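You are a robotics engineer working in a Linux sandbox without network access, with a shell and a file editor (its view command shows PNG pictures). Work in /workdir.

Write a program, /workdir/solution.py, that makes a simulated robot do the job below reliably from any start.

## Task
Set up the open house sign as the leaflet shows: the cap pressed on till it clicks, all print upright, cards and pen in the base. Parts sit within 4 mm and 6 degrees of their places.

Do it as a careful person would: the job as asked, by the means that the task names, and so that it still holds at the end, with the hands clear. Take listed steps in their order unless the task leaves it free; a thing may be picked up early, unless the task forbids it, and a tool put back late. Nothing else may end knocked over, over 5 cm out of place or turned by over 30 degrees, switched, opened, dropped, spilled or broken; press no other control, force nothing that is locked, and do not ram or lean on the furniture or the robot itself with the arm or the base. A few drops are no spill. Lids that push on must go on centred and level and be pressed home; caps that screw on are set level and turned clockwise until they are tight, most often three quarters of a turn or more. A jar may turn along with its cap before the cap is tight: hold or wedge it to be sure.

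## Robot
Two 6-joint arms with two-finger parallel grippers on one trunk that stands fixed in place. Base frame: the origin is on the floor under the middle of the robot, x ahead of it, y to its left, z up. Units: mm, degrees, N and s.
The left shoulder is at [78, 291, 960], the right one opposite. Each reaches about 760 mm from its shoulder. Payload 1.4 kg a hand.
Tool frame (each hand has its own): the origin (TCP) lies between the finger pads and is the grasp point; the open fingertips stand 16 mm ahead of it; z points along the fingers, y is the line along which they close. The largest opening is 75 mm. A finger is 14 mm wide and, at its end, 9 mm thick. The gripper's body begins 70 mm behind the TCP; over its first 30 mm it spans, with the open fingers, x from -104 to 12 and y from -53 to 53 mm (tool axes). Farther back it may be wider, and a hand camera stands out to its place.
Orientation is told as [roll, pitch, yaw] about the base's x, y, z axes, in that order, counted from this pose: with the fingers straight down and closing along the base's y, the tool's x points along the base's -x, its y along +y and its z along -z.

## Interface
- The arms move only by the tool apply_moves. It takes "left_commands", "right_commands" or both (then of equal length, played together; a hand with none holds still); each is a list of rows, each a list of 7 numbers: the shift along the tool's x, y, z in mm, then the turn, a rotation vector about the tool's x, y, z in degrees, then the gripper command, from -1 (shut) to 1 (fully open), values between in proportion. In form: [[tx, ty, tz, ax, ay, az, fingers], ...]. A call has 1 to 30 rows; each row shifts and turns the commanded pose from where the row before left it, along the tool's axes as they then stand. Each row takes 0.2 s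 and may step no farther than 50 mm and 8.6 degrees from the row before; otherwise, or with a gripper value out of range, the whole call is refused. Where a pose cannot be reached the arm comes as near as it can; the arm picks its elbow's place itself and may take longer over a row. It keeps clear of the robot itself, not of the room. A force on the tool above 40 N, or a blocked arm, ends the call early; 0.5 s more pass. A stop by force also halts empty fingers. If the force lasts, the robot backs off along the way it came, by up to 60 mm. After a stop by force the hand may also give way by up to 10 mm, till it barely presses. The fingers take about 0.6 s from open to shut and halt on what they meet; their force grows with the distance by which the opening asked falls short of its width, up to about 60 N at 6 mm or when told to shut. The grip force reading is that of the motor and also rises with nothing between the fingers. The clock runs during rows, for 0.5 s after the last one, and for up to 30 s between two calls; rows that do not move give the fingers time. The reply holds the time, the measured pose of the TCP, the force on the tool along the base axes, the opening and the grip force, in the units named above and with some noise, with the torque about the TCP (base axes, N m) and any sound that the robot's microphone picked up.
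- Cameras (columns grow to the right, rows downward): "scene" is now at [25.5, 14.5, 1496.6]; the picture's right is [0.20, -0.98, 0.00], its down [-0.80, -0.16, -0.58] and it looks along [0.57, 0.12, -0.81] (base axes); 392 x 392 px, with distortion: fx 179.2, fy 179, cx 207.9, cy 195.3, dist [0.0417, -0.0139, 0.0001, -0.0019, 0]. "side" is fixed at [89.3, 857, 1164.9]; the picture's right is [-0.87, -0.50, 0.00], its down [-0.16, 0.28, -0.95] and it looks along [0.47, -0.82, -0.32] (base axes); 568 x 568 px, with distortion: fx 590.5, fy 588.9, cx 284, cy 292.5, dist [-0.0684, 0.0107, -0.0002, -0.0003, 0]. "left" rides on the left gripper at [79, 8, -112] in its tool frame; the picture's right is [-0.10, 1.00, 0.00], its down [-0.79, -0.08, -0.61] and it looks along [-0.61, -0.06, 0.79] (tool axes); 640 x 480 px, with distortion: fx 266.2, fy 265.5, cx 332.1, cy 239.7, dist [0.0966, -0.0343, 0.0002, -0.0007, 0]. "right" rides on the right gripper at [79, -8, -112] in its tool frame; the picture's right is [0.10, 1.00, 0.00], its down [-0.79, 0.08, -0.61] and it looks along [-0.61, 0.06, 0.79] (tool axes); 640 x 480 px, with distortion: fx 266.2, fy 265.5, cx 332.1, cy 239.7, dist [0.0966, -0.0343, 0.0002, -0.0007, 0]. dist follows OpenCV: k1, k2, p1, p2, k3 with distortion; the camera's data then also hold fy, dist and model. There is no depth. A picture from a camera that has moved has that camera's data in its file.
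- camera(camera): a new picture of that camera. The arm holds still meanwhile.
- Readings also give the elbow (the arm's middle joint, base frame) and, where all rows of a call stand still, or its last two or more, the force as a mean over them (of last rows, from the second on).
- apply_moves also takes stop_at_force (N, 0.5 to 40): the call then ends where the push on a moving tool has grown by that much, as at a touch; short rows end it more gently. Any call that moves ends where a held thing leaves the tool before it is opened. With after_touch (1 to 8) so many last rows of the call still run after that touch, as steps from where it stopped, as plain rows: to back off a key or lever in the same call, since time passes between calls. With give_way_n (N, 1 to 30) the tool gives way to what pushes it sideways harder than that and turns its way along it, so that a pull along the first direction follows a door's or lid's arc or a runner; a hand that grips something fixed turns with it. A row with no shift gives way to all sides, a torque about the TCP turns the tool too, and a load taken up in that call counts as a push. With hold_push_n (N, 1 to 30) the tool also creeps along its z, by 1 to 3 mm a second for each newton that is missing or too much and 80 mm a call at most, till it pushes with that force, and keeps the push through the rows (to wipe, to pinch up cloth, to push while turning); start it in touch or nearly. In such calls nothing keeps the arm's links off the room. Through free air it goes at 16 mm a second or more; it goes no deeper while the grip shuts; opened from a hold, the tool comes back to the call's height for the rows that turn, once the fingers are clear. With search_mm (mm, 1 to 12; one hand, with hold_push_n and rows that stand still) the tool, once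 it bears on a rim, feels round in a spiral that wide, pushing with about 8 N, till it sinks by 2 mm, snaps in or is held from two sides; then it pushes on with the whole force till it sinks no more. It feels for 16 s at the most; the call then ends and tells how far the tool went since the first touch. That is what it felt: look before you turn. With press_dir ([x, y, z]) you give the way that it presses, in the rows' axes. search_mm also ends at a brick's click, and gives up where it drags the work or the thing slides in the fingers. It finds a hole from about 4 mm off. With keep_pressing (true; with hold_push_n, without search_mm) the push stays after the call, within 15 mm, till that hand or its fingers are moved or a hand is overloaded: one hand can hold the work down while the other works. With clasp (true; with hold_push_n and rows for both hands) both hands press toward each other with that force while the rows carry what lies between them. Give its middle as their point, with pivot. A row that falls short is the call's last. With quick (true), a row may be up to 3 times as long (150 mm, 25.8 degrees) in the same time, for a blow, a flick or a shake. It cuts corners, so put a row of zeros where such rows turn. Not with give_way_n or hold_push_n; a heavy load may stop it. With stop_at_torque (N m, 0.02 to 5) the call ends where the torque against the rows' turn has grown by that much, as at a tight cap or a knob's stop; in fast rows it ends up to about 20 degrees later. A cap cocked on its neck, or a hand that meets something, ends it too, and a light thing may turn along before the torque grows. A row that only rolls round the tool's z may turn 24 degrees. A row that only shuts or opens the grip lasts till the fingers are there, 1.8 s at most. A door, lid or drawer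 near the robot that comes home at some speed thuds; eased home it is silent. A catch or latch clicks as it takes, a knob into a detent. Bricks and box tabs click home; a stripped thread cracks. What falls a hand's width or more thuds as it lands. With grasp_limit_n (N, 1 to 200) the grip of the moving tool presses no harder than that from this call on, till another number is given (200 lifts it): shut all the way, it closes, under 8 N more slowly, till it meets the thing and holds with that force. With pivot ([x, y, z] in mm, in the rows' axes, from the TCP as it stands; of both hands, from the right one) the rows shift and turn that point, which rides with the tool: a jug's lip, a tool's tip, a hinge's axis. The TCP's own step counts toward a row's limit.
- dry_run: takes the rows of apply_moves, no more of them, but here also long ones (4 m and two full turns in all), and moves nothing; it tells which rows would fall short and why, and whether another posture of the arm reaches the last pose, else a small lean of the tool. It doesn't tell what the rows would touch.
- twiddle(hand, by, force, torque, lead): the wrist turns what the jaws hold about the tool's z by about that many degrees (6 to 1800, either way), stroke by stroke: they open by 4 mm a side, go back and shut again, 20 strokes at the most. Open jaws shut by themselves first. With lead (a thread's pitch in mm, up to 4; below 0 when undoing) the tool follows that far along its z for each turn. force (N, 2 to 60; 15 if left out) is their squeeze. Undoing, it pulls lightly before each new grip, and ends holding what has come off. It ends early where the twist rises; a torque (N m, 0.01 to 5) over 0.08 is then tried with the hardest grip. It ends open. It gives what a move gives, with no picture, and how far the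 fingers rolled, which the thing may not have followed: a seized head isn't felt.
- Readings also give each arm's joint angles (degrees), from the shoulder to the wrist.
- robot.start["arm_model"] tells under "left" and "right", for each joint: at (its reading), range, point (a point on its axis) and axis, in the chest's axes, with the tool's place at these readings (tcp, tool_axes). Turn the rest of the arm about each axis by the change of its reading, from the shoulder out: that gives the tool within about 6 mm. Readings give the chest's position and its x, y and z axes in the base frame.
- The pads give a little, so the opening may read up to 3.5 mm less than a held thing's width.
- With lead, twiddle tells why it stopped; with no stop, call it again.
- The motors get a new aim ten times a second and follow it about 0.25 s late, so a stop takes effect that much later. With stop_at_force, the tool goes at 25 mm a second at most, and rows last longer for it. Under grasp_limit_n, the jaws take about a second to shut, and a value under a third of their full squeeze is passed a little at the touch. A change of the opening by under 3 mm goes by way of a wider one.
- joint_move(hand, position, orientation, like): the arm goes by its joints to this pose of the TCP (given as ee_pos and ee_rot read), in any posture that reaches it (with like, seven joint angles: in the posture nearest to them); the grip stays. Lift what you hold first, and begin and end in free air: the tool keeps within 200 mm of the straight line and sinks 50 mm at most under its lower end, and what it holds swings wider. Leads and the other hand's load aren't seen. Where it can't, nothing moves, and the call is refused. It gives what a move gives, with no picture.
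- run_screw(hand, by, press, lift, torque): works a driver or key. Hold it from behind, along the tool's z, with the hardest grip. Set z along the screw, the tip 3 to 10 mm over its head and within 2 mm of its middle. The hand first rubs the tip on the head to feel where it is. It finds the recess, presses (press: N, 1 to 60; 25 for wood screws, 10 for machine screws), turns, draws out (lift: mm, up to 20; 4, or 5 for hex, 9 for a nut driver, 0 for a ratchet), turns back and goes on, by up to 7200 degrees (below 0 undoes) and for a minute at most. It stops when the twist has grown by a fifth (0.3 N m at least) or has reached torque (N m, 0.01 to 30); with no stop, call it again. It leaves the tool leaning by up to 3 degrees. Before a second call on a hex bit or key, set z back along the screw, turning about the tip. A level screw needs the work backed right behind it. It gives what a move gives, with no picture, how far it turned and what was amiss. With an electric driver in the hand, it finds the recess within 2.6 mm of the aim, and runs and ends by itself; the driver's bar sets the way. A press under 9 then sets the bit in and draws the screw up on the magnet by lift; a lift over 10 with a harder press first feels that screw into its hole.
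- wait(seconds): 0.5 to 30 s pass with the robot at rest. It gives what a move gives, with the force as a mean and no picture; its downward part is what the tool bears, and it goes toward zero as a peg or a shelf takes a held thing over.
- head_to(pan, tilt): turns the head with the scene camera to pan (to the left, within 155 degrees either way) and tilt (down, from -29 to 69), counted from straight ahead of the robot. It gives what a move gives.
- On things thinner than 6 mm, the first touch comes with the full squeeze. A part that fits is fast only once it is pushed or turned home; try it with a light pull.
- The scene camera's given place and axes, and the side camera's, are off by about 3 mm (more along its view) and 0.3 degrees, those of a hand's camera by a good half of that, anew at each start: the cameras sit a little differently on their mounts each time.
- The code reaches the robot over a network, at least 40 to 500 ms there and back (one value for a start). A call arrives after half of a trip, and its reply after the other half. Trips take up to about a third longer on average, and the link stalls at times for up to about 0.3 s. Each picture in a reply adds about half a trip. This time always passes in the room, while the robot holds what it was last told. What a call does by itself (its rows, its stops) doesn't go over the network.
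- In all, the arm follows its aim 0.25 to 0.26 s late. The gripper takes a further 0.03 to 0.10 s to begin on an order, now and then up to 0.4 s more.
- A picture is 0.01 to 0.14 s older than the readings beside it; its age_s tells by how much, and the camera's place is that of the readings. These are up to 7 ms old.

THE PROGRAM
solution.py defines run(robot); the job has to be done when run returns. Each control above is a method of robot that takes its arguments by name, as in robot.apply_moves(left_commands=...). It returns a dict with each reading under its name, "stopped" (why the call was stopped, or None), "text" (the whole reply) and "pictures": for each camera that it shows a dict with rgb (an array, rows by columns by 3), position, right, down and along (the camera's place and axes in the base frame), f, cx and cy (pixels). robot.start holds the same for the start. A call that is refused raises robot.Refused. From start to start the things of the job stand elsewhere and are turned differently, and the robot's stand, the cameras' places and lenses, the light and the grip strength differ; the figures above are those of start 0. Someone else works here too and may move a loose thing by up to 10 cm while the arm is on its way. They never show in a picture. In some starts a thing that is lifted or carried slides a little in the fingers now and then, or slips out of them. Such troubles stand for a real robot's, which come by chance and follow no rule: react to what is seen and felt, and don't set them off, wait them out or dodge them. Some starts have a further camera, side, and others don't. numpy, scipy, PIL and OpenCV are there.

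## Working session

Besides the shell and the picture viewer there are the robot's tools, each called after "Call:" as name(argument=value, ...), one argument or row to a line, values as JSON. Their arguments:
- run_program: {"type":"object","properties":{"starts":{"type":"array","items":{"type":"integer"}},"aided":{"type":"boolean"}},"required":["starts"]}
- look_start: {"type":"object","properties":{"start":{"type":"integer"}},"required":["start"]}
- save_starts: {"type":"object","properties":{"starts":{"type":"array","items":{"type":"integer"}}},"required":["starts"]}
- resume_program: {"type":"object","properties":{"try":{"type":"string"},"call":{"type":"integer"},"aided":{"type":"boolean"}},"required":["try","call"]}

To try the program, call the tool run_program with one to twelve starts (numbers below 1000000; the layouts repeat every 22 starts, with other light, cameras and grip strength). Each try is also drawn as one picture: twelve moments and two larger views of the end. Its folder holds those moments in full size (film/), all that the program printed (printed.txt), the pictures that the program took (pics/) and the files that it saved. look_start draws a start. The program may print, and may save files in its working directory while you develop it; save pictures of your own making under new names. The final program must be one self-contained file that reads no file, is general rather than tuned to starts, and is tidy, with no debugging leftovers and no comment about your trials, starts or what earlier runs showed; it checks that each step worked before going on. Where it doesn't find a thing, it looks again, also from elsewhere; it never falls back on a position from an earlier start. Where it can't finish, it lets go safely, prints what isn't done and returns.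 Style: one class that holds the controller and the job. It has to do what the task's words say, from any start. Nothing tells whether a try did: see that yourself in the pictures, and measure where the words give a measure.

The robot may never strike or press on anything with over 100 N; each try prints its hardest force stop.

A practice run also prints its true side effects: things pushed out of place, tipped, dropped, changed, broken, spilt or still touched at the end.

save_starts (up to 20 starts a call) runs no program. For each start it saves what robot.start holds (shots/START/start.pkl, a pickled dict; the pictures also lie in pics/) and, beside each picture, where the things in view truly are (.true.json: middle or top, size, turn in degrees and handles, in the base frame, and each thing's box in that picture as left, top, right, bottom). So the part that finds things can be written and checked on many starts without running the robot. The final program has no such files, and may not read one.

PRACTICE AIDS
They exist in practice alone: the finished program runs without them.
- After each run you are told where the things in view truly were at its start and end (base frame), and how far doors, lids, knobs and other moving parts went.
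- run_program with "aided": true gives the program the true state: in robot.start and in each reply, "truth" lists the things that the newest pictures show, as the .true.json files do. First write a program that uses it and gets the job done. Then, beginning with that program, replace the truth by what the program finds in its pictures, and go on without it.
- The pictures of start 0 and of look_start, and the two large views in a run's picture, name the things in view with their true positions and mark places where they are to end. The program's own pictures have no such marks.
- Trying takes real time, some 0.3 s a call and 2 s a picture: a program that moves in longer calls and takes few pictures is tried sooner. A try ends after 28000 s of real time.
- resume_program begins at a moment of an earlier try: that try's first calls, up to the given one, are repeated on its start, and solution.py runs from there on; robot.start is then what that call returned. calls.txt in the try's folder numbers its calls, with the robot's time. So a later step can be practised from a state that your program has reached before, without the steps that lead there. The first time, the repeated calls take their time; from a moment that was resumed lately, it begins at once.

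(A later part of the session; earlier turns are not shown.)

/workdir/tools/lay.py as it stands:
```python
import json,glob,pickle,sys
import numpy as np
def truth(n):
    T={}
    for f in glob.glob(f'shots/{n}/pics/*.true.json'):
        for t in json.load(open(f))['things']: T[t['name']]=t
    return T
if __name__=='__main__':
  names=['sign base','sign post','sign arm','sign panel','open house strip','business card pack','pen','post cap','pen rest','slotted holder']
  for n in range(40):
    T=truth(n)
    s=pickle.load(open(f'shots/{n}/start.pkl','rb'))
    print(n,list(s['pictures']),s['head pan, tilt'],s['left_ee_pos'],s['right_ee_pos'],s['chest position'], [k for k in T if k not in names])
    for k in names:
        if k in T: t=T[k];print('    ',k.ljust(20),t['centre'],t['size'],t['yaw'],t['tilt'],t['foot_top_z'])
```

```bash
cd /workdir; python3 tools/lay.py; cat tools/t5.py; cat solution.py
```

```text
0 ['scene', 'right', 'left', 'side'] [11.4, 54.2] [298.5, 157.4, 1014.5] [271.7, -445.3, 969.1] [0.0, -0.0, 960.0] []
     sign base            [569.0, 104.0, 759.0] [250.0, 110.0, 38.0] -88.0 0 [740.0, 778.0]
     sign post            [543.0, 281.0, 753.0] [26.0, 26.0, 255.0] -87.0 90 [740.0, 766.0]
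     sign arm             [535.0, 366.0, 763.0] [245.0, 44.0, 46.0] 10.0 0 [740.0, 786.0]
     sign panel           [583.0, -196.0, 815.0] [160.0, 5.0, 138.0] -70.0 0 [746.0, 884.0]
     open house strip     [531.0, -216.0, 767.0] [150.0, 4.0, 42.0] -70.0 0 [746.0, 788.0]
     business card pack   [340.0, -43.0, 748.0] [89.0, 16.0, 51.0] -75.0 90 [740.0, 756.0]
     pen                  [382.0, -146.0, 756.0] [12.0, 12.0, 134.0] -81.0 90 [748.0, 763.0]
     post cap             [438.0, 131.0, 758.0] [36.0, 36.0, 36.0] 102.0 0 [740.0, 776.0]
     pen rest             [382.0, -146.0, 747.0] [48.0, 90.0, 15.0] -81.0 0 [740.0, 755.0]
     slotted holder       [557.0, -206.0, 749.0] [180.0, 90.0, 18.0] -70.0 0 [740.0, 758.0]
1 ['scene', 'right', 'left', 'side'] [23.8, 64.2] [197.8, 516.4, 970.7] [300.1, -388.9, 967.0] [-0.1, -0.1, 960.0] ['silk gladiolus', 'stem rest']
     sign base            [447.0, 206.0, 759.0] [250.0, 110.0, 38.0] 17.0 0 [740.0, 778.0]
     sign post            [444.0, 340.0, 753.0] [26.0, 26.0, 255.0] -91.0 90 [740.0, 766.0]
     sign arm             [446.0, 463.0, 763.0] [245.0, 44.0, 46.0] 11.0 0 [740.0, 786.0]
     sign panel           [571.0, -38.0, 815.0] [160.0, 5.0, 138.0] -90.0 0 [746.0, 884.0]
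     open house strip     [515.0, -39.0, 767.0] [150.0, 4.0, 42.0] -90.0 0 [746.0, 788.0]
     business card pack   [348.0, 40.0, 748.0] [89.0, 16.0, 51.0] -99.0 90 [740.0, 756.0]
     pen                  [382.0, -113.0, 756.0] [12.0, 12.0, 134.0] -107.0 90 [748.0, 763.0]
     post cap             [593.0, 547.0, 758.0] [36.0, 36.0, 36.0] -11.0 0 [740.0, 776.0]
     pen rest             [382.0, -113.0, 747.0] [48.0, 90.0, 15.0] -107.0 0 [740.0, 755.0]
2 ['scene', 'right', 'left', 'side'] [24.2, 61.6] [297.7, 304.7, 1021.6] [272.1, -29.7, 971.7] [0.2, -0.0, 960.1] []
     sign base            [394.0, 176.0, 759.0] [250.0, 110.0, 38.0] -6.0 0 [740.0, 778.0]
     sign post            [404.0, 407.0, 753.0] [26.0, 26.0, 255.0] -104.0 90 [740.0, 766.0]
     sign arm             [483.0, 518.0, 763.0] [245.0, 44.0, 46.0] -4.0 0 [740.0, 786.0]
     sign panel           [547.0, -5.0, 815.0] [160.0, 5.0, 138.0] -92.0 0 [746.0, 884.0]
     open house strip     [491.0, -3.0, 767.0] [150.0, 4.0, 42.0] -92.0 0 [746.0, 788.0]
     business card pack   [368.0, -4.0, 748.0] [89.0, 16.0, 51.0] -114.0 90 [740.0, 756.0]
     pen                  [352.0, -124.0, 756.0] [12.0, 12.0, 134.0] -84.0 90 [748.0, 763.0]
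     post cap             [382.0, 300.0, 758.0] [36.0, 36.0, 36.0] -94.0 0 [740.0, 776.0]
     pen rest             [352.0, -124.0, 747.0] [48.0, 90.0, 15.0] -84.0 0 [740.0, 755.0]
     slotted holder       [519.0, -4.0, 749.0] [180.0, 90.0, 18.0] -92.0 0 [740.0, 758.0]
3 ['scene', 'right', 'left', 'side'] [12.6, 60.5] [301.0, 141.5, 1018.8] [267.8, -58.6, 972.3] [-0.1, -0.0, 959.9] []
     sign base            [517.0, 172.0, 759.0] [250.0, 110.0, 38.0] 175.0 0 [740.0, 778.0]
     sign post            [424.0, 292.0, 753.0] [26.0, 26.0, 255.0] -87.0 90 [740.0, 766.0]
     sign arm             [474.0, 363.0, 763.0] [245.0, 44.0, 46.0] 3.0 0 [740.0, 786.0]
     sign panel           [569.0, -186.0, 815.0] [160.0, 5.0, 138.0] -79.0 0 [746.0, 884.0]
     open house strip     [514.0, -197.0, 767.0] [150.0, 4.0, 42.0] -79.0 0 [746.0, 788.0]
     business card pack   [315.0, -50.0, 748.0] [89.0, 16.0, 51.0] -76.0 90 [740.0, 756.0]
     pen                  [394.0, -200.0, 756.0] [12.0, 12.0, 134.0] -73.0 90 [748.0, 763.0]
     post cap             [293.0, 454.0, 758.0] [36.0, 36.0, 36.0] -123.0 0 [740.0, 776.0]
     pen rest             [394.0, -200.0, 747.0] [48.0, 90.0, 15.0] -73.0 0 [740.0, 755.0]
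     slotted holder       [542.0, -192.0, 749.0] [180.0, 90.0, 18.0] -79.0 0 [740.0, 758.0]
4 ['scene', 'right', 'left', 'side'] [19.0, 50.5] [302.4, 340.5, 1006.3] [310.8, -359.5, 970.4] [-0.0, 0.1, 960.0] []
     sign base            [427.0, 219.0, 759.0] [250.0, 110.0, 38.0] -177.0 0 [740.0, 778.0]
     sign post            [506.0, 447.0, 753.0] [26.0, 26.0, 255.0] -97.0 90 [740.0, 766.0]
     sign arm             [394.0, 590.0, 763.0] [245.0, 44.0, 46.0] 10.0 0 [740.0, 786.0]
     sign panel           [605.0, 49.0, 815.0] [160.0, 5.0, 138.0] -87.0 0 [746.0, 884.0]
     open house strip     [549.0, 46.0, 767.0] [150.0, 4.0, 42.0] -87.0 0 [746.0, 788.0]
     business card pack   [375.0, 65.0, 748.0] [89.0, 16.0, 51.0] -77.0 90 [740.0, 756.0]
     pen                  [344.0, -70.0, 756.0] [12.0, 12.0, 134.0] -86.0 90 [748.0, 763.0]
     post cap             [469.0, 368.0, 758.0] [36.0, 36.0, 36.0] -137.0 0 [740.0, 776.0]
     pen rest             [344.0, -70.0, 747.0] [48.0, 90.0, 15.0] -86.0 0 [740.0, 755.0]
5 ['scene', 'right', 'left', 'side'] [11.2, 51.9] [340.5, 245.9, 970.6] [280.0, -433.9, 995.3] [0.1, 0.1, 960.0] []
     sign base            [571.0, 182.0, 759.0] [250.0, 110.0, 38.0] -149.0 0 [740.0, 778.0]
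     sign post            [546.0, 327.0, 753.0] [26.0, 26.0, 255.0] -92.0 90 [740.0, 766.0]
     sign arm             [373.0, 256.0, 763.0] [245.0, 44.0, 46.0] -92.0 0 [740.0, 786.0]
     sign panel           [638.0, -96.0, 815.0] [160.0, 5.0, 138.0] -73.0 0 [746.0, 884.0]
     open house strip     [585.0, -113.0, 767.0] [150.0, 4.0, 42.0] -73.0 0 [746.0, 788.0]
     business card pack   [481.0, -3.0, 748.0] [89.0, 16.0, 51.0] -63.0 90 [740.0, 756.0]
     pen                  [389.0, -187.0, 756.0] [12.0, 12.0, 134.0] -117.0 90 [748.0, 763.0]
     post cap             [420.0, 458.0, 758.0] [36.0, 36.0, 36.0] -74.0 0 [740.0, 776.0]
     pen rest             [389.0, -187.0, 747.0] [48.0, 90.0, 15.0] -117.0 0 [740.0, 755.0]
6 ['scene', 'right', 'left', 'side'] [-1.5, 56.6] [308.7, 135.2, 1013.1] [306.6, -132.2, 971.8] [0.0, 0.0, 960.1] []
     sign base            [555.0, 35.0, 759.0] [250.0, 110.0, 38.0] 57.0 0 [740.0, 778.0]
     sign post            [527.0, 226.0, 753.0] [26.0, 26.0, 255.0] -96.0 90 [740.0, 766.0]
     sign arm             [559.0, 299.0, 763.0] [245.0, 44.0, 46.0] 3.0 0 [740.0, 786.0]
     sign panel           [624.0, -213.0, 815.0] [160.0, 5.0, 138.0] -96.0 0 [746.0, 884.0]
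     open house strip     [569.0, -207.0, 767.0] [150.0, 4.0, 42.0] -96.0 0 [746.0, 788.0]
     business card pack   [375.0, -55.0, 748.0] [89.0, 16.0, 51.0] -96.0 90 [740.0, 756.0]
     pen                  [457.0, -296.0, 756.0] [12.0, 12.0, 134.0] -109.0 90 [748.0, 763.0]
     post cap             [373.0, 320.0, 758.0] [36.0, 36.0, 36.0] 16.0 0 [740.0, 776.0]
     pen rest             [457.0, -296.0, 747.0] [48.0, 90.0, 15.0] -109.0 0 [740.0, 755.0]
     slotted holder       [597.0, -210.0, 749.0] [180.0, 90.0, 18.0] -96.0 0 [740.0, 758.0]
7 ['scene', 'right', 'left', 'side'] [22.8, 60.0] [314.2, 243.6, 971.0] [299.2, -393.5, 1005.1] [-0.0, 0.1, 960.0] []
     sign base            [414.0, 217.0, 759.0] [250.0, 110.0, 38.0] 54.0 0 [740.0, 778.0]
     sign post            [445.0, 390.0, 753.0] [26.0, 26.0, 255.0] -94.0 90 [740.0, 766.0]
     sign arm             [449.0, 472.0, 763.0] [245.0, 44.0, 46.0] -6.0 0 [740.0, 786.0]
     sign panel           [649.0, 13.0, 815.0] [160.0, 5.0, 138.0] -82.0 0 [746.0, 884.0]
     open house strip     [594.0, 5.0, 767.0] [150.0, 4.0, 42.0] -82.0 0 [746.0, 788.0]
     business card pack   [504.0, -53.0, 748.0] [89.0, 16.0, 51.0] -96.0 90 [740.0, 756.0]
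     pen                  [445.0, -180.0, 756.0] [12.0, 12.0, 134.0] -100.0 90 [748.0, 763.0]
     post cap             [390.0, 573.0, 758.0] [36.0, 36.0, 36.0] -93.0 0 [740.0, 776.0]
     pen rest             [445.0, -180.0, 747.0] [48.0, 90.0, 15.0] -100.0 0 [740.0, 755.0]
     slotted holder       [621.0, 9.0, 749.0] [180.0, 90.0, 18.0] -82.0 0 [740.0, 758.0]
8 ['scene', 'right', 'left', 'side'] [23.0, 55.2] [299.7, 262.3, 970.6] [296.3, -399.2, 968.0] [-0.0, 0.0, 960.0] []
     sign base            [463.0, 206.0, 759.0] [250.0, 110.0, 38.0] -152.0 0 [740.0, 778.0]
     sign post            [433.0, 368.0, 753.0] [26.0, 26.0, 255.0] -84.0 90 [740.0, 766.0]
     sign arm             [542.0, 443.0, 763.0] [245.0, 44.0, 46.0] 2.0 0 [740.0, 786.0]
     sign panel           [576.0, -27.0, 815.0] [160.0, 5.0, 138.0] -68.0 0 [746.0, 884.0]
     open house strip     [524.0, -48.0, 767.0] [150.0, 4.0, 42.0] -68.0 0 [746.0, 788.0]
     business card pack   [376.0, 24.0, 748.0] [89.0, 16.0, 51.0] -92.0 90 [740.0, 756.0]
     pen                  [345.0, -147.0, 756.0] [12.0, 12.0, 134.0] -122.0 90 [748.0, 763.0]
     post cap             [345.0, 514.0, 758.0] [36.0, 36.0, 36.0] 39.0 0 [740.0, 776.0]
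     pen rest             [345.0, -147.0, 747.0] [48.0, 90.0, 15.0] -122.0 0 [740.0, 755.0]
     slotted holder       [550.0, -38.0, 749.0] [180.0, 90.0, 18.0] -68.0 0 [740.0, 758.0]
9 ['scene', 'right', 'left', 'side'] [5.2, 54.3] [304.0, 136.9, 1019.5] [344.1, -194.7, 972.3] [-0.0, 0.0, 960.2] []
     sign base            [506.0, 53.0, 759.0] [250.0, 110.0, 38.0] 111.0 0 [740.0, 778.0]
     sign post            [598.0, 226.0, 753.0] [26.0, 26.0, 255.0] -91.0 90 [740.0, 766.0]
     sign arm             [545.0, 308.0, 763.0] [245.0, 44.0, 46.0] 11.0 0 [740.0, 786.0]
     sign panel           [662.0, -213.0, 815.0] [160.0, 5.0, 138.0] -90.0 0 [746.0, 884.0]
     open house strip     [606.0, -212.0, 767.0] [150.0, 4.0, 42.0] -90.0 0 [746.0, 788.0]
     business card pack   [466.0, -186.0, 748.0] [89.0, 16.0, 51.0] -108.0 90 [740.0, 756.0]
     pen                  [502.0, -300.0, 756.0] [12.0, 12.0, 134.0] -77.0 90 [748.0, 763.0]
     post cap             [444.0, 430.0, 758.0] [36.0, 36.0, 36.0] 164.0 0 [740.0, 776.0]
     pen rest             [502.0, -300.0, 747.0] [48.0, 90.0, 15.0] -77.0 0 [740.0, 755.0]
     slotted holder       [634.0, -212.0, 749.0] [180.0, 90.0, 18.0] -90.0 0 [740.0, 758.0]
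10 ['scene', 'right', 'left', 'side'] [10.5, 54.9] [306.8, 125.9, 998.1] [266.5, -452.9, 969.4] [-0.0, -0.0, 960.1] []
     sign base            [513.0, 95.0, 759.0] [250.0, 110.0, 38.0] -93.0 0 [740.0, 778.0]
     sign post            [514.0, 323.0, 753.0] [26.0, 26.0, 255.0] -77.0 90 [740.0, 766.0]
     sign arm             [313.0, 281.0, 763.0] [245.0, 44.0, 46.0] -87.0 0 [740.0, 786.0]
     sign panel           [581.0, -220.0, 815.0] [160.0, 5.0, 138.0] -105.0 0 [746.0, 884.0]
     open house strip     [526.0, -206.0, 767.0] [150.0, 4.0, 42.0] -105.0 0 [746.0, 788.0]
     business card pack   [337.0, -18.0, 748.0] [89.0, 16.0, 51.0] -65.0 90 [740.0, 756.0]
     pen                  [351.0, -165.0, 756.0] [12.0, 12.0, 134.0] -121.0 90 [748.0, 763.0]
     post cap             [421.0, 484.0, 758.0] [36.0, 36.0, 36.0] 105.0 0 [740.0, 776.0]
     pen rest             [351.0, -165.0, 747.0] [48.0, 90.0, 15.0] -121.0 0 [740.0, 755.0]
     slotted holder       [553.0, -213.0, 749.0] [180.0, 90.0, 18.0] -105.0 0 [740.0, 758.0]
11 ['scene', 'right', 'left', 'side'] [17.7, 54.2] [313.1, 241.8, 971.1] [299.0, -394.7, 998.6] [-0.0, 0.2, 960.0] []
     sign base            [432.0, 212.0, 759.0] [250.0, 110.0, 38.0] -147.0 0 [740.0, 778.0]
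     sign post            [423.0, 362.0, 753.0] [26.0, 26.0, 255.0] -90.0 90 [740.0, 766.0]
     sign arm             [504.0, 454.0, 763.0] [245.0, 44.0, 46.0] 0.0 0 [740.0, 786.0]
     sign panel           [607.0, -23.0, 815.0] [160.0, 5.0, 138.0] -88.0 0 [746.0, 884.0]
     open house strip     [551.0, -26.0, 767.0] [150.0, 4.0, 42.0] -88.0 0 [746.0, 788.0]
     business card pack   [414.0, -20.0, 748.0] [89.0, 16.0, 51.0] -126.0 90 [740.0, 756.0]
     pen                  [391.0, -164.0, 756.0] [12.0, 12.0, 134.0] -69.0 90 [748.0, 763.0]
     post cap             [479.0, 601.0, 758.0] [36.0, 36.0, 36.0] -81.0 0 [740.0, 776.0]
     pen rest             [391.0, -164.0, 747.0] [48.0, 90.0, 15.0] -69.0 0 [740.0, 755.0]
     slotted holder       [579.0, -25.0, 749.0] [180.0, 90.0, 18.0] -88.0 0 [740.0, 758.0]
12 ['scene', 'right', 'left', 'side'] [7.2, 66.9] [266.4, 455.4, 1019.6] [257.3, -466.7, 1022.2] [0.1, -0.0, 959.9] ['silk gladiolus', 'stem rest']
     sign base            [537.0, 47.0, 759.0] [250.0, 110.0, 38.0] -89.0 0 [740.0, 778.0]
     sign post            [516.0, 229.0, 753.0] [26.0, 26.0, 255.0] -87.0 90 [740.0, 766.0]
     sign arm             [579.0, 341.0, 763.0] [245.0, 44.0, 46.0] -8.0 0 [740.0, 786.0]
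     sign panel           [648.0, -232.0, 815.0] [160.0, 5.0, 138.0] -111.0 0 [746.0, 884.0]
     open house strip     [596.0, -212.0, 767.0] [150.0, 4.0, 42.0] -111.0 0 [746.0, 788.0]
     business card pack   [404.0, -168.0, 748.0] [89.0, 16.0, 51.0] -113.0 90 [740.0, 756.0]
     pen                  [458.0, -288.0, 756.0] [12.0, 12.0, 134.0] -110.0 90 [748.0, 763.0]
     post cap             [366.0, 373.0, 758.0] [36.0, 36.0, 36.0] -111.0 0 [740.0, 776.0]
     pen rest             [458.0, -288.0, 747.0] [48.0, 90.0, 15.0] -110.0 0 [740.0, 755.0]
13 ['scene', 'right', 'left', 'side'] [21.6, 57.3] [322.0, 229.8, 971.0] [297.5, -394.3, 969.4] [-0.1, -0.2, 960.1] []
     sign base            [490.0, 204.0, 759.0] [250.0, 110.0, 38.0] 33.0 0 [740.0, 778.0]
     sign post            [516.0, 386.0, 753.0] [26.0, 26.0, 255.0] -83.0 90 [740.0, 766.0]
     sign arm             [465.0, 496.0, 763.0] [245.0, 44.0, 46.0] -2.0 0 [740.0, 786.0]
     sign panel           [652.0, -18.0, 815.0] [160.0, 5.0, 138.0] -75.0 0 [746.0, 884.0]
     open house strip     [598.0, -33.0, 767.0] [150.0, 4.0, 42.0] -75.0 0 [746.0, 788.0]
     business card pack   [483.0, 13.0, 748.0] [89.0, 16.0, 51.0] -91.0 90 [740.0, 756.0]
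     pen                  [437.0, -117.0, 756.0] [12.0, 12.0, 134.0] -75.0 90 [748.0, 763.0]
     post cap             [418.0, 611.0, 758.0] [36.0, 36.0, 36.0] 63.0 0 [740.0, 776.0]
     pen rest             [437.0, -117.0, 747.0] [48.0, 90.0, 15.0] -75.0 0 [740.0, 755.0]
14 ['scene', 'right', 'left', 'side'] [19.7, 60.7] [332.5, 219.4, 994.9] [280.6, -430.1, 967.6] [0.1, 0.0, 959.9] []
     sign base            [531.0, 176.0, 759.0] [250.0, 110.0, 38.0] -23.0 0 [740.0, 778.0]
     sign post            [541.0, 348.0, 753.0] [26.0, 26.0, 255.0] -86.0 90 [740.0, 766.0]
     sign arm             [319.0, 189.0, 763.0] [245.0, 44.0, 46.0] 105.0 0 [740.0, 786.0]
     sign panel           [580.0, -55.0, 815.0] [160.0, 5.0, 138.0] -116.0 0 [746.0, 884.0]
     open house strip     [530.0, -30.0, 767.0] [150.0, 4.0, 42.0] -116.0 0 [746.0, 788.0]
     business card pack   [307.0, -31.0, 748.0] [89.0, 16.0, 51.0] -88.0 90 [740.0, 756.0]
     pen                  [385.0, -156.0, 756.0] [12.0, 12.0, 134.0] -61.0 90 [748.0, 763.0]
     post cap             [390.0, 473.0, 758.0] [36.0, 36.0, 36.0] -105.0 0 [740.0, 776.0]
     pen rest             [385.0, -156.0, 747.0] [48.0, 90.0, 15.0] -61.0 0 [740.0, 755.0]
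     slotted holder       [555.0, -42.0, 749.0] [180.0, 90.0, 18.0] -116.0 0 [740.0, 758.0]
< truncated lines 161-301 >
....0 0 [740.0, 778.0]
     sign post            [527.0, 226.0, 753.0] [26.0, 26.0, 255.0] -96.0 90 [740.0, 766.0]
     sign arm             [559.0, 299.0, 763.0] [245.0, 44.0, 46.0] 3.0 0 [740.0, 786.0]
     sign panel           [624.0, -213.0, 815.0] [160.0, 5.0, 138.0] -96.0 0 [746.0, 884.0]
     open house strip     [569.0, -207.0, 767.0] [150.0, 4.0, 42.0] -96.0 0 [746.0, 788.0]
     business card pack   [375.0, -55.0, 748.0] [89.0, 16.0, 51.0] -96.0 90 [740.0, 756.0]
     pen                  [457.0, -296.0, 756.0] [12.0, 12.0, 134.0] -109.0 90 [748.0, 763.0]
     post cap             [373.0, 320.0, 758.0] [36.0, 36.0, 36.0] 16.0 0 [740.0, 776.0]
     pen rest             [457.0, -296.0, 747.0] [48.0, 90.0, 15.0] -109.0 0 [740.0, 755.0]
29 ['scene', 'right', 'left', 'side'] [15.4, 52.5] [276.9, 287.2, 992.8] [298.3, -390.3, 967.2] [-0.1, -0.1, 960.1] []
     sign base            [414.0, 217.0, 759.0] [250.0, 110.0, 38.0] 54.0 0 [740.0, 778.0]
     sign post            [445.0, 390.0, 753.0] [26.0, 26.0, 255.0] -94.0 90 [740.0, 766.0]
     sign arm             [449.0, 471.0, 763.0] [245.0, 44.0, 46.0] -6.0 0 [740.0, 786.0]
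     sign panel           [649.0, 13.0, 815.0] [160.0, 5.0, 138.0] -82.0 0 [746.0, 884.0]
     open house strip     [594.0, 5.0, 767.0] [150.0, 4.0, 42.0] -82.0 0 [746.0, 788.0]
     business card pack   [504.0, -53.0, 748.0] [89.0, 16.0, 51.0] -96.0 90 [740.0, 756.0]
     pen                  [444.0, -180.0, 756.0] [12.0, 12.0, 134.0] -101.0 90 [748.0, 763.0]
     post cap             [390.0, 573.0, 758.0] [36.0, 36.0, 36.0] -93.0 0 [740.0, 776.0]
     pen rest             [444.0, -180.0, 747.0] [48.0, 90.0, 15.0] -101.0 0 [740.0, 755.0]
30 ['scene', 'right', 'left', 'side'] [19.0, 60.7] [320.7, 236.3, 1029.2] [267.3, -43.7, 973.3] [-0.1, -0.0, 960.0] []
     sign base            [463.0, 206.0, 759.0] [250.0, 110.0, 38.0] -152.0 0 [740.0, 778.0]
     sign post            [433.0, 368.0, 753.0] [26.0, 26.0, 255.0] -84.0 90 [740.0, 766.0]
     sign arm             [542.0, 443.0, 763.0] [245.0, 44.0, 46.0] 2.0 0 [740.0, 786.0]
     sign panel           [576.0, -27.0, 815.0] [160.0, 5.0, 138.0] -68.0 0 [746.0, 884.0]
     open house strip     [524.0, -48.0, 767.0] [150.0, 4.0, 42.0] -68.0 0 [746.0, 788.0]
     business card pack   [376.0, 24.0, 748.0] [89.0, 16.0, 51.0] -92.0 90 [740.0, 756.0]
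     pen                  [345.0, -147.0, 756.0] [12.0, 12.0, 134.0] -122.0 90 [748.0, 763.0]
     post cap             [345.0, 514.0, 758.0] [36.0, 36.0, 36.0] 39.0 0 [740.0, 776.0]
     pen rest             [345.0, -147.0, 747.0] [48.0, 90.0, 15.0] -122.0 0 [740.0, 755.0]
     slotted holder       [550.0, -38.0, 749.0] [180.0, 90.0, 18.0] -68.0 0 [740.0, 758.0]
31 ['scene', 'right', 'left', 'side'] [6.6, 45.2] [309.6, 128.0, 1010.8] [255.9, -464.8, 1002.3] [0.0, -0.1, 960.0] []
     sign base            [506.0, 53.0, 759.0] [250.0, 110.0, 38.0] 111.0 0 [740.0, 778.0]
     sign post            [598.0, 226.0, 753.0] [26.0, 26.0, 255.0] -91.0 90 [740.0, 766.0]
     sign arm             [545.0, 308.0, 763.0] [245.0, 44.0, 46.0] 11.0 0 [740.0, 786.0]
     sign panel           [662.0, -213.0, 815.0] [160.0, 5.0, 138.0] -90.0 0 [746.0, 884.0]
     open house strip     [606.0, -212.0, 767.0] [150.0, 4.0, 42.0] -90.0 0 [746.0, 788.0]
     business card pack   [466.0, -186.0, 748.0] [89.0, 16.0, 51.0] -108.0 90 [740.0, 756.0]
     pen                  [502.0, -300.0, 756.0] [12.0, 12.0, 134.0] -77.0 90 [748.0, 763.0]
     post cap             [444.0, 430.0, 758.0] [36.0, 36.0, 36.0] 164.0 0 [740.0, 776.0]
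     pen rest             [502.0, -300.0, 747.0] [48.0, 90.0, 15.0] -77.0 0 [740.0, 755.0]
32 ['scene', 'right', 'left', 'side'] [9.4, 60.5] [297.7, 156.3, 971.6] [269.3, -74.1, 1025.7] [-0.0, 0.2, 960.0] []
     sign base            [513.0, 95.0, 759.0] [250.0, 110.0, 38.0] -93.0 0 [740.0, 778.0]
     sign post            [514.0, 323.0, 753.0] [26.0, 26.0, 255.0] -77.0 90 [740.0, 766.0]
     sign arm             [313.0, 281.0, 763.0] [245.0, 44.0, 46.0] -87.0 0 [740.0, 786.0]
     sign panel           [581.0, -220.0, 815.0] [160.0, 5.0, 138.0] -105.0 0 [746.0, 884.0]
     open house strip     [526.0, -206.0, 767.0] [150.0, 4.0, 42.0] -105.0 0 [746.0, 788.0]
     business card pack   [337.0, -18.0, 748.0] [89.0, 16.0, 51.0] -65.0 90 [740.0, 756.0]
     pen                  [351.0, -165.0, 756.0] [12.0, 12.0, 134.0] -121.0 90 [748.0, 763.0]
     post cap             [421.0, 484.0, 758.0] [36.0, 36.0, 36.0] 105.0 0 [740.0, 776.0]
     pen rest             [351.0, -165.0, 747.0] [48.0, 90.0, 15.0] -121.0 0 [740.0, 755.0]
     slotted holder       [553.0, -213.0, 749.0] [180.0, 90.0, 18.0] -105.0 0 [740.0, 758.0]
33 ['scene', 'right', 'left', 'side'] [15.3, 53.9] [312.0, 245.5, 1009.7] [297.7, -394.2, 968.2] [0.1, -0.0, 960.1] []
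     sign base            [433.0, 212.0, 759.0] [250.0, 110.0, 38.0] -147.0 0 [740.0, 778.0]
     sign post            [423.0, 362.0, 753.0] [26.0, 26.0, 255.0] -90.0 90 [740.0, 766.0]
     sign arm             [504.0, 454.0, 763.0] [245.0, 44.0, 46.0] 0.0 0 [740.0, 786.0]
     sign panel           [607.0, -24.0, 815.0] [160.0, 5.0, 138.0] -88.0 0 [746.0, 884.0]
     open house strip     [551.0, -26.0, 767.0] [150.0, 4.0, 42.0] -88.0 0 [746.0, 788.0]
     business card pack   [414.0, -20.0, 748.0] [89.0, 16.0, 51.0] -126.0 90 [740.0, 756.0]
     pen                  [391.0, -164.0, 756.0] [12.0, 12.0, 134.0] -69.0 90 [748.0, 763.0]
     post cap             [479.0, 600.0, 758.0] [36.0, 36.0, 36.0] -81.0 0 [740.0, 776.0]
     pen rest             [391.0, -164.0, 747.0] [48.0, 90.0, 15.0] -69.0 0 [740.0, 755.0]
34 ['scene', 'right', 'left', 'side'] [2.9, 50.1] [298.1, 151.0, 971.5] [259.4, -466.9, 968.3] [0.0, -0.3, 960.0] []
     sign base            [537.0, 47.0, 759.0] [250.0, 110.0, 38.0] -89.0 0 [740.0, 778.0]
     sign post            [516.0, 229.0, 753.0] [26.0, 26.0, 255.0] -87.0 90 [740.0, 766.0]
     sign arm             [579.0, 341.0, 763.0] [245.0, 44.0, 46.0] -8.0 0 [740.0, 786.0]
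     sign panel           [648.0, -232.0, 815.0] [160.0, 5.0, 138.0] -111.0 0 [746.0, 884.0]
     open house strip     [596.0, -212.0, 767.0] [150.0, 4.0, 42.0] -111.0 0 [746.0, 788.0]
     business card pack   [404.0, -168.0, 748.0] [89.0, 16.0, 51.0] -113.0 90 [740.0, 756.0]
     pen                  [458.0, -288.0, 756.0] [12.0, 12.0, 134.0] -110.0 90 [748.0, 763.0]
     post cap             [366.0, 373.0, 758.0] [36.0, 36.0, 36.0] -111.0 0 [740.0, 776.0]
     pen rest             [458.0, -288.0, 747.0] [48.0, 90.0, 15.0] -110.0 0 [740.0, 755.0]
35 ['scene', 'right', 'left', 'side'] [24.6, 49.1] [287.6, 272.3, 1000.7] [297.1, -396.4, 968.3] [-0.1, -0.0, 959.9] []
     sign base            [490.0, 204.0, 759.0] [250.0, 110.0, 38.0] 33.0 0 [740.0, 778.0]
     sign post            [516.0, 386.0, 753.0] [26.0, 26.0, 255.0] -83.0 90 [740.0, 766.0]
     sign arm             [465.0, 496.0, 763.0] [245.0, 44.0, 46.0] -2.0 0 [740.0, 786.0]
     sign panel           [652.0, -18.0, 815.0] [160.0, 5.0, 138.0] -75.0 0 [746.0, 884.0]
     open house strip     [598.0, -33.0, 767.0] [150.0, 4.0, 42.0] -75.0 0 [746.0, 788.0]
     business card pack   [483.0, 13.0, 748.0] [89.0, 16.0, 51.0] -91.0 90 [740.0, 756.0]
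     pen                  [437.0, -117.0, 756.0] [12.0, 12.0, 134.0] -75.0 90 [748.0, 763.0]
     post cap             [418.0, 611.0, 758.0] [36.0, 36.0, 36.0] 63.0 0 [740.0, 776.0]
     pen rest             [437.0, -117.0, 747.0] [48.0, 90.0, 15.0] -75.0 0 [740.0, 755.0]
36 ['scene', 'right', 'left', 'side'] [11.8, 52.2] [299.1, 155.8, 971.1] [278.3, -429.2, 968.1] [0.1, 0.1, 960.3] []
     sign base            [531.0, 176.0, 759.0] [250.0, 110.0, 38.0] -23.0 0 [740.0, 778.0]
     sign post            [541.0, 347.0, 753.0] [26.0, 26.0, 255.0] -86.0 90 [740.0, 766.0]
     sign arm             [319.0, 189.0, 763.0] [245.0, 44.0, 46.0] 105.0 0 [740.0, 786.0]
     sign panel           [580.0, -55.0, 815.0] [160.0, 5.0, 138.0] -116.0 0 [746.0, 884.0]
     open house strip     [530.0, -30.0, 767.0] [150.0, 4.0, 42.0] -116.0 0 [746.0, 788.0]
     business card pack   [307.0, -31.0, 748.0] [89.0, 16.0, 51.0] -88.0 90 [740.0, 756.0]
     pen                  [385.0, -156.0, 756.0] [12.0, 12.0, 134.0] -61.0 90 [748.0, 763.0]
     post cap             [390.0, 473.0, 758.0] [36.0, 36.0, 36.0] -105.0 0 [740.0, 776.0]
     pen rest             [385.0, -156.0, 747.0] [48.0, 90.0, 15.0] -61.0 0 [740.0, 755.0]
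     slotted holder       [555.0, -42.0, 749.0] [180.0, 90.0, 18.0] -116.0 0 [740.0, 758.0]
37 ['scene', 'right', 'left', 'side'] [18.8, 61.3] [274.7, 290.4, 1020.9] [269.0, -12.9, 974.4] [0.1, 0.0, 960.2] []
     sign base            [420.0, 218.0, 759.0] [250.0, 110.0, 38.0] -146.0 0 [740.0, 778.0]
     sign post            [360.0, 371.0, 753.0] [26.0, 26.0, 255.0] -86.0 90 [740.0, 766.0]
     sign arm             [613.0, 539.0, 763.0] [245.0, 44.0, 46.0] 39.0 0 [740.0, 786.0]
     sign panel           [550.0, -61.0, 815.0] [160.0, 5.0, 138.0] -89.0 0 [746.0, 884.0]
     open house strip     [494.0, -62.0, 767.0] [150.0, 4.0, 42.0] -89.0 0 [746.0, 788.0]
     business card pack   [288.0, -6.0, 748.0] [89.0, 16.0, 51.0] -66.0 90 [740.0, 756.0]
     pen                  [300.0, -113.0, 756.0] [12.0, 12.0, 134.0] -69.0 90 [748.0, 763.0]
     post cap             [428.0, 638.0, 758.0] [36.0, 36.0, 36.0] 57.0 0 [740.0, 776.0]
     pen rest             [300.0, -113.0, 747.0] [48.0, 90.0, 15.0] -69.0 0 [740.0, 755.0]
     slotted holder       [522.0, -61.0, 749.0] [180.0, 90.0, 18.0] -89.0 0 [740.0, 758.0]
38 ['scene', 'right', 'left', 'side'] [7.8, 59.7] [336.4, 211.0, 972.0] [312.1, -115.5, 971.9] [-0.1, -0.2, 960.0] ['silk gladiolus', 'leaflet']
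     sign base            [450.0, 149.0, 759.0] [250.0, 110.0, 38.0] -12.0 0 [740.0, 778.0]
     sign post            [486.0, 262.0, 753.0] [26.0, 26.0, 255.0] -89.0 90 [740.0, 766.0]
     sign arm             [651.0, 356.0, 763.0] [245.0, 44.0, 46.0] -9.0 0 [740.0, 786.0]
     sign panel           [548.0, -128.0, 815.0] [160.0, 5.0, 138.0] -80.0 0 [746.0, 884.0]
     open house strip     [493.0, -137.0, 767.0] [150.0, 4.0, 42.0] -80.0 0 [746.0, 788.0]
     business card pack   [379.0, -131.0, 748.0] [89.0, 16.0, 51.0] -76.0 90 [740.0, 756.0]
     pen                  [353.0, -257.0, 756.0] [12.0, 12.0, 134.0] -113.0 90 [748.0, 763.0]
     post cap             [394.0, 408.0, 758.0] [36.0, 36.0, 36.0] 6.0 0 [740.0, 776.0]
     pen rest             [353.0, -257.0, 747.0] [48.0, 90.0, 15.0] -113.0 0 [740.0, 755.0]
     slotted holder       [521.0, -133.0, 749.0] [180.0, 90.0, 18.0] -80.0 0 [740.0, 758.0]
39 ['scene', 'right', 'left', 'side'] [6.1, 59.0] [308.8, 121.7, 996.2] [252.7, -95.8, 1012.1] [0.0, 0.0, 960.0] []
     sign base            [568.0, 58.0, 759.0] [250.0, 110.0, 38.0] -83.0 0 [740.0, 778.0]
     sign post            [450.0, 234.0, 753.0] [26.0, 26.0, 255.0] -86.0 90 [740.0, 766.0]
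     sign arm             [490.0, 307.0, 763.0] [245.0, 44.0, 46.0] 0.0 0 [740.0, 786.0]
     sign panel           [606.0, -204.0, 815.0] [160.0, 5.0, 138.0] -89.0 0 [746.0, 884.0]
     open house strip     [550.0, -205.0, 767.0] [150.0, 4.0, 42.0] -89.0 0 [746.0, 788.0]
     business card pack   [377.0, -176.0, 748.0] [89.0, 16.0, 51.0] -78.0 90 [740.0, 756.0]
     pen                  [387.0, -312.0, 756.0] [12.0, 12.0, 134.0] -80.0 90 [748.0, 763.0]
     post cap             [432.0, 405.0, 758.0] [36.0, 36.0, 36.0] -106.0 0 [740.0, 776.0]
     pen rest             [387.0, -312.0, 747.0] [48.0, 90.0, 15.0] -80.0 0 [740.0, 755.0]
     slotted holder       [578.0, -205.0, 749.0] [180.0, 90.0, 18.0] -89.0 0 [740.0, 758.0]
import sys;sys.path.insert(0,'dev')
from vis0 import *
import pickle
np.set_printoptions(precision=2,suppress=True,linewidth=200)
run='007_start10'
S,sh=pickle.load(open(f'runs/{run}/log.pkl','rb'));Cs,O=pickle.load(open(f'runs/{run}/ba.pkl','rb'))
for h in('left','right'):
    A=Arm(S,h); Xs=[]
    for s,C in zip(sh,Cs):
        if s['cam']==h: Xs.append(inv(T(rpy2R(s['read'][h+'_ee_rot']),s['read'][h+'_ee_pos']))@campose(s['pic']))
    Xm=np.median(Xs,0); Xm[:3,:3]=ortho(Xm[:3,:3])
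    D=[]
    for i,(s,C) in enumerate(zip(sh,Cs)):
        if s['cam']!=h or i in(8,33): continue
        q=np.array(s['read'][h+'_joint angles'])[J6]; Mr=campose(s['pic'])@inv(Xm); q=A.ik(Mr,q)[0]; Mt=C@inv(Xm)
        M,P,Ax=A.chain(q); com=[(P[1]+P[2])/2,(P[2]+P[3])/2,P[4],M[:3,3]+M[:3,:3]@[-44,0,-100]]; ms=[1.2,1.0,.5,.9]
        tau=np.array([sum(m*Ax[j]@np.cross(c-P[j],[0,0,-9.81e-3]) for c,m,k in zip(com,ms,(1,2,4,5)) if k>=j) for j in range(6)])
        e=np.r_[Mt[:3,3]-Mr[:3,3],lg(Mt[:3,:3]@Mr[:3,:3].T)]
        R=Mr[:3,:3]
        if h=='left' and i%2: print(i,'world',e[:3],np.degrees(e[3:]),'tool',R.T@e[:3],np.degrees(R.T@e[3:]))
        J=A.jac(q)[1]; Jt=np.kron(np.eye(2),R); r=M[:3,3]-A.p[0]; Jb=np.eye(6); Jb[:3,3:]=np.cross(np.eye(3),r).T
        R1=rv(A.a[0]*np.radians(q[0])); 
        # link errors: full 6dof after each joint
        Jl=[]
        for j in range(6):
            Rj=np.eye(3)
            for k in range(j+1): Rj=Rj@rv(A.a[k]*np.radians(q[k]-A.q0[k]))
            B=np.kron(np.eye(2),Rj); B[:3,3:]=np.cross(Rj.T,M[:3,3]-P[j]).T; Jl.append(B)
        D.append(dict(e=e,off=J*.03,tool=Jt*([3]*3+[.03]*3),base=Jb*([3]*3+[.02]*3),sag=J*tau*.005,dir=J*np.sign(s['qc'][h]-q)*.005,gain=J*np.radians(q-q.mean())*.02,
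            sin=np.c_[J*np.sin(np.radians(q)),J*np.cos(np.radians(q))]*.02,link=np.hstack([b*([1.5]*3+[.01]*3) for b in Jl])))
    W=np.array([1/.7]*3+[1/.003]*3)
    for keys in (['off'],['tool'],['base'],['tool','base'],['off','tool'],['off','base'],['off','tool','base'],['off','tool','sag'],['off','tool','dir'],['off','tool','sin'],['off','tool','link'],['off','tool','base','sag'],['off','tool','base','sag','dir'],['off','tool','base','sag','dir','sin','link']):
        Xa=np.array([np.hstack([d[k] for k in keys])*W[:,None] for d in D]); y=np.array([d['e']*W for d in D]); R=[]
        def fit(m):
            Xf=Xa[m].reshape(-1,Xa.shape[2]); return np.linalg.solve(Xf.T@Xf+np.eye(Xf.shape[1]),Xf.T@y[m].ravel())
        for i in range(len(D)): R.append((y[i]-Xa[i]@fit(np.arange(len(D))!=i))/W)
        R=np.array(R); print(h,keys,'loo',R[:,:3].std(0),np.degrees(R[:,3:].std(0)))
        if keys==['off','tool','base','sag','dir']: print(fit(np.ones(len(D),bool)).reshape(-1,6))
import sys; sys.path.insert(0,'/workdir/dev')
from ctl0 import *
def run(robot):
    c=Ctl(robot)
    for h in H: c.sync(h)
    c.go('right',T(rpy2R([0,-10,0]),[300,-380,980]))
    for yaw,g in ((0,1),(0,-1),(-90,1),(-90,-1),(90,1)):
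        c.g['left']=g
        print(c.go('left',T(rpy2R([0,0,yaw]),[330,130,960])) is None)
        c.take(robot.wait(seconds=.6))
        M=view('right',[350,130,1010],75,0,300); print(c.A['right'].ik(M,c.q['right']))
        c.go('right',M); c.shot('right'); print(c.last['left_gripper_width'])
    c.save()
```

```bash
cd /workdir; ls start0/pics runs/007_start10/pics | head -70; cat shots/0/pics/000_scene.true.json | head -c 2500; cat tools/mont.py
```

```text
runs/007_start10/pics:
000_left.json
000_left.png
000_right.json
000_right.png
000_scene.json
000_scene.png
000_side.json
000_side.png
006_left.json
006_left.png
008_left.json
008_left.png
010_left.json
010_left.png
013_left.json
013_left.png
015_left.json
015_left.png
018_left.json
018_left.png
020_left.json
020_left.png
022_left.json
022_left.png
025_left.json
025_left.png
027_left.json
027_left.png
029_left.json
029_left.png
032_left.json
032_left.png
034_left.json
034_left.png
036_left.json
036_left.png
039_left.json
039_left.png
041_left.json
041_left.png
044_left.json
044_left.png
046_left.json
046_left.png
049_left.json
049_left.png
052_left.json
052_left.png
056_right.json
056_right.png
058_right.json
058_right.png
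060_right.json
060_right.png
063_right.json
063_right.png
065_right.json
065_right.png
067_right.json
067_right.png
070_right.json
070_right.png
072_right.json
072_right.png
074_right.json
074_right.png
077_right.json
077_right.png
079_right.json
{"time_s": 0.0, "things": [{"name": "sign base", "centre": [569.0, 104.0, 759.0], "size": [250.0, 110.0, 38.0], "yaw": -88.0, "tilt": 0, "foot_top_z": [740.0, 778.0], "box": [185, 181, 238, 207]}, {"name": "sign post", "centre": [543.0, 281.0, 753.0], "size": [26.0, 26.0, 255.0], "yaw": -87.0, "tilt": 90, "foot_top_z": [740.0, 766.0], "box": [168, 195, 179, 214]}, {"name": "sign arm", "centre": [535.0, 366.0, 763.0], "size": [245.0, 44.0, 46.0], "yaw": 10.0, "tilt": 0, "foot_top_z": [740.0, 786.0], "box": [152, 170, 165, 212]}, {"name": "sign panel", "centre": [583.0, -196.0, 815.0], "size": [160.0, 5.0, 138.0], "yaw": -70.0, "tilt": 0, "foot_top_z": [746.0, 884.0], "box": [256, 182, 295, 203]}, {"name": "open house strip", "centre": [531.0, -216.0, 767.0], "size": [150.0, 4.0, 42.0], "yaw": -70.0, "tilt": 0, "foot_top_z": [746.0, 788.0], "box": [261, 204, 294, 212]}, {"name": "business card pack", "centre": [340.0, -43.0, 748.0], "size": [89.0, 16.0, 51.0], "yaw": -75.0, "tilt": 90, "foot_top_z": [740.0, 756.0], "box": [224, 234, 247, 248]}, {"name": "pen", "centre": [382.0, -146.0, 756.0], "size": [12.0, 12.0, 134.0], "yaw": -81.0, "tilt": 90, "foot_top_z": [748.0, 763.0], "box": [257, 222, 264, 251]}, {"name": "post cap", "centre": [438.0, 131.0, 758.0], "size": [36.0, 36.0, 36.0], "yaw": 102.0, "tilt": 0, "foot_top_z": [740.0, 776.0], "box": [197, 210, 205, 219]}, {"name": "pen rest", "centre": [382.0, -146.0, 747.0], "size": [48.0, 90.0, 15.0], "yaw": -81.0, "tilt": 0, "foot_top_z": [740.0, 755.0], "box": [253, 226, 267, 247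]}, {"name": "slotted holder", "centre": [557.0, -206.0, 749.0], "size": [180.0, 90.0, 18.0], "yaw": -70.0, "tilt": 0, "foot_top_z": [740.0, 758.0], "box": [253, 197, 296, 217]}]}import pickle,sys,cv2,numpy as np
# mont.py run crop(x0,y0,x1,y1) scale cols idx...
run=sys.argv[1]; x0,y0,x1,y1=map(int,sys.argv[2].split(',')); sc=float(sys.argv[3]); cols=int(sys.argv[4]); idx=list(map(int,sys.argv[5:]))
S,sh=pickle.load(open(f'runs/{run}/log.pkl','rb'))[:2]
t=[]
for i in idx:
    im=sh[i]['pic']['rgb']; 
    if im.shape[:2]!=(480,640): im=cv2.resize(im,(640,480))
    im=im[y0:y1,x0:x1][::-1,::-1,::-1]
    im=cv2.resize(im,None,fx=sc,fy=sc,interpolation=cv2.INTER_CUBIC); cv2.putText(im,str(i),(4,18),0,.6,(0,255,255),2); t.append(im)
while len(t)%cols: t.append(t[0]*0)
cv2.imwrite('view/a.png',np.vstack([np.hstack(t[i:i+cols]) for i in range(0,len(t),cols)]))
```

View /workdir/start0/pics/000_side.png

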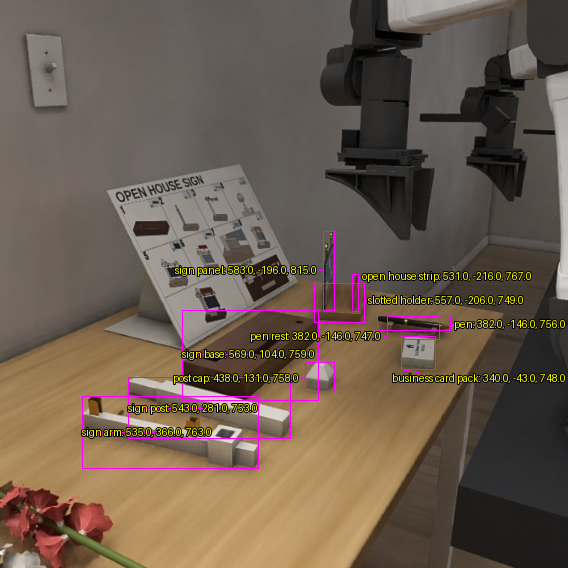

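View /workdir/start0/pics/000_scene.png

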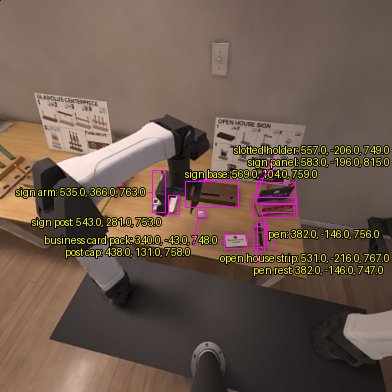

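```bash
cd /workdir; python3 - <<'E'
import pickle
S,sh=pickle.load(open('runs/007_start10/log.pkl','rb'))
print([(i,s['cam'][0],s['tag']) for i,s in enumerate(sh)])
E
python3 tools/mont.py 007_start10 0,0,640,300 0.8 3 0 3 6 9 12 15 18 21 24 27 30 36
```

```text
[(0, 'l', 'sign base'), (1, 'l', 'sign base'), (2, 'l', 'sign base'), (3, 'l', 'sign base'), (4, 'l', 'sign post'), (5, 'l', 'sign post'), (6, 'l', 'post cap'), (7, 'l', 'post cap'), (8, 'l', 'post cap'), (9, 'l', 'post cap'), (10, 'l', 'post cap'), (11, 'l', 'sign arm'), (12, 'l', 'sign arm'), (13, 'l', 'sign arm'), (14, 'l', 'sign arm'), (15, 'l', 'sign arm'), (16, 'l', 'sign arm'), (17, 'l', 'sign arm'), (18, 'l', 'sign arm'), (19, 'l', 'sign arm'), (20, 'r', 'business card pack'), (21, 'r', 'business card pack'), (22, 'r', 'business card pack'), (23, 'r', 'business card pack'), (24, 'r', 'business card pack'), (25, 'r', 'pen'), (26, 'r', 'pen'), (27, 'r', 'pen'), (28, 'r', 'pen'), (29, 'r', 'pen'), (30, 'r', 'pen'), (31, 'r', 'pen'), (32, 'r', 'pen'), (33, 'r', 'pen'), (34, 'r', 'sign panel'), (35, 'r', 'sign panel'), (36, 'r', 'sign panel'), (37, 'r', 'sign base'), (38, 'r', 'sign base'), (39, 's', None), (40, 's', None)]
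```

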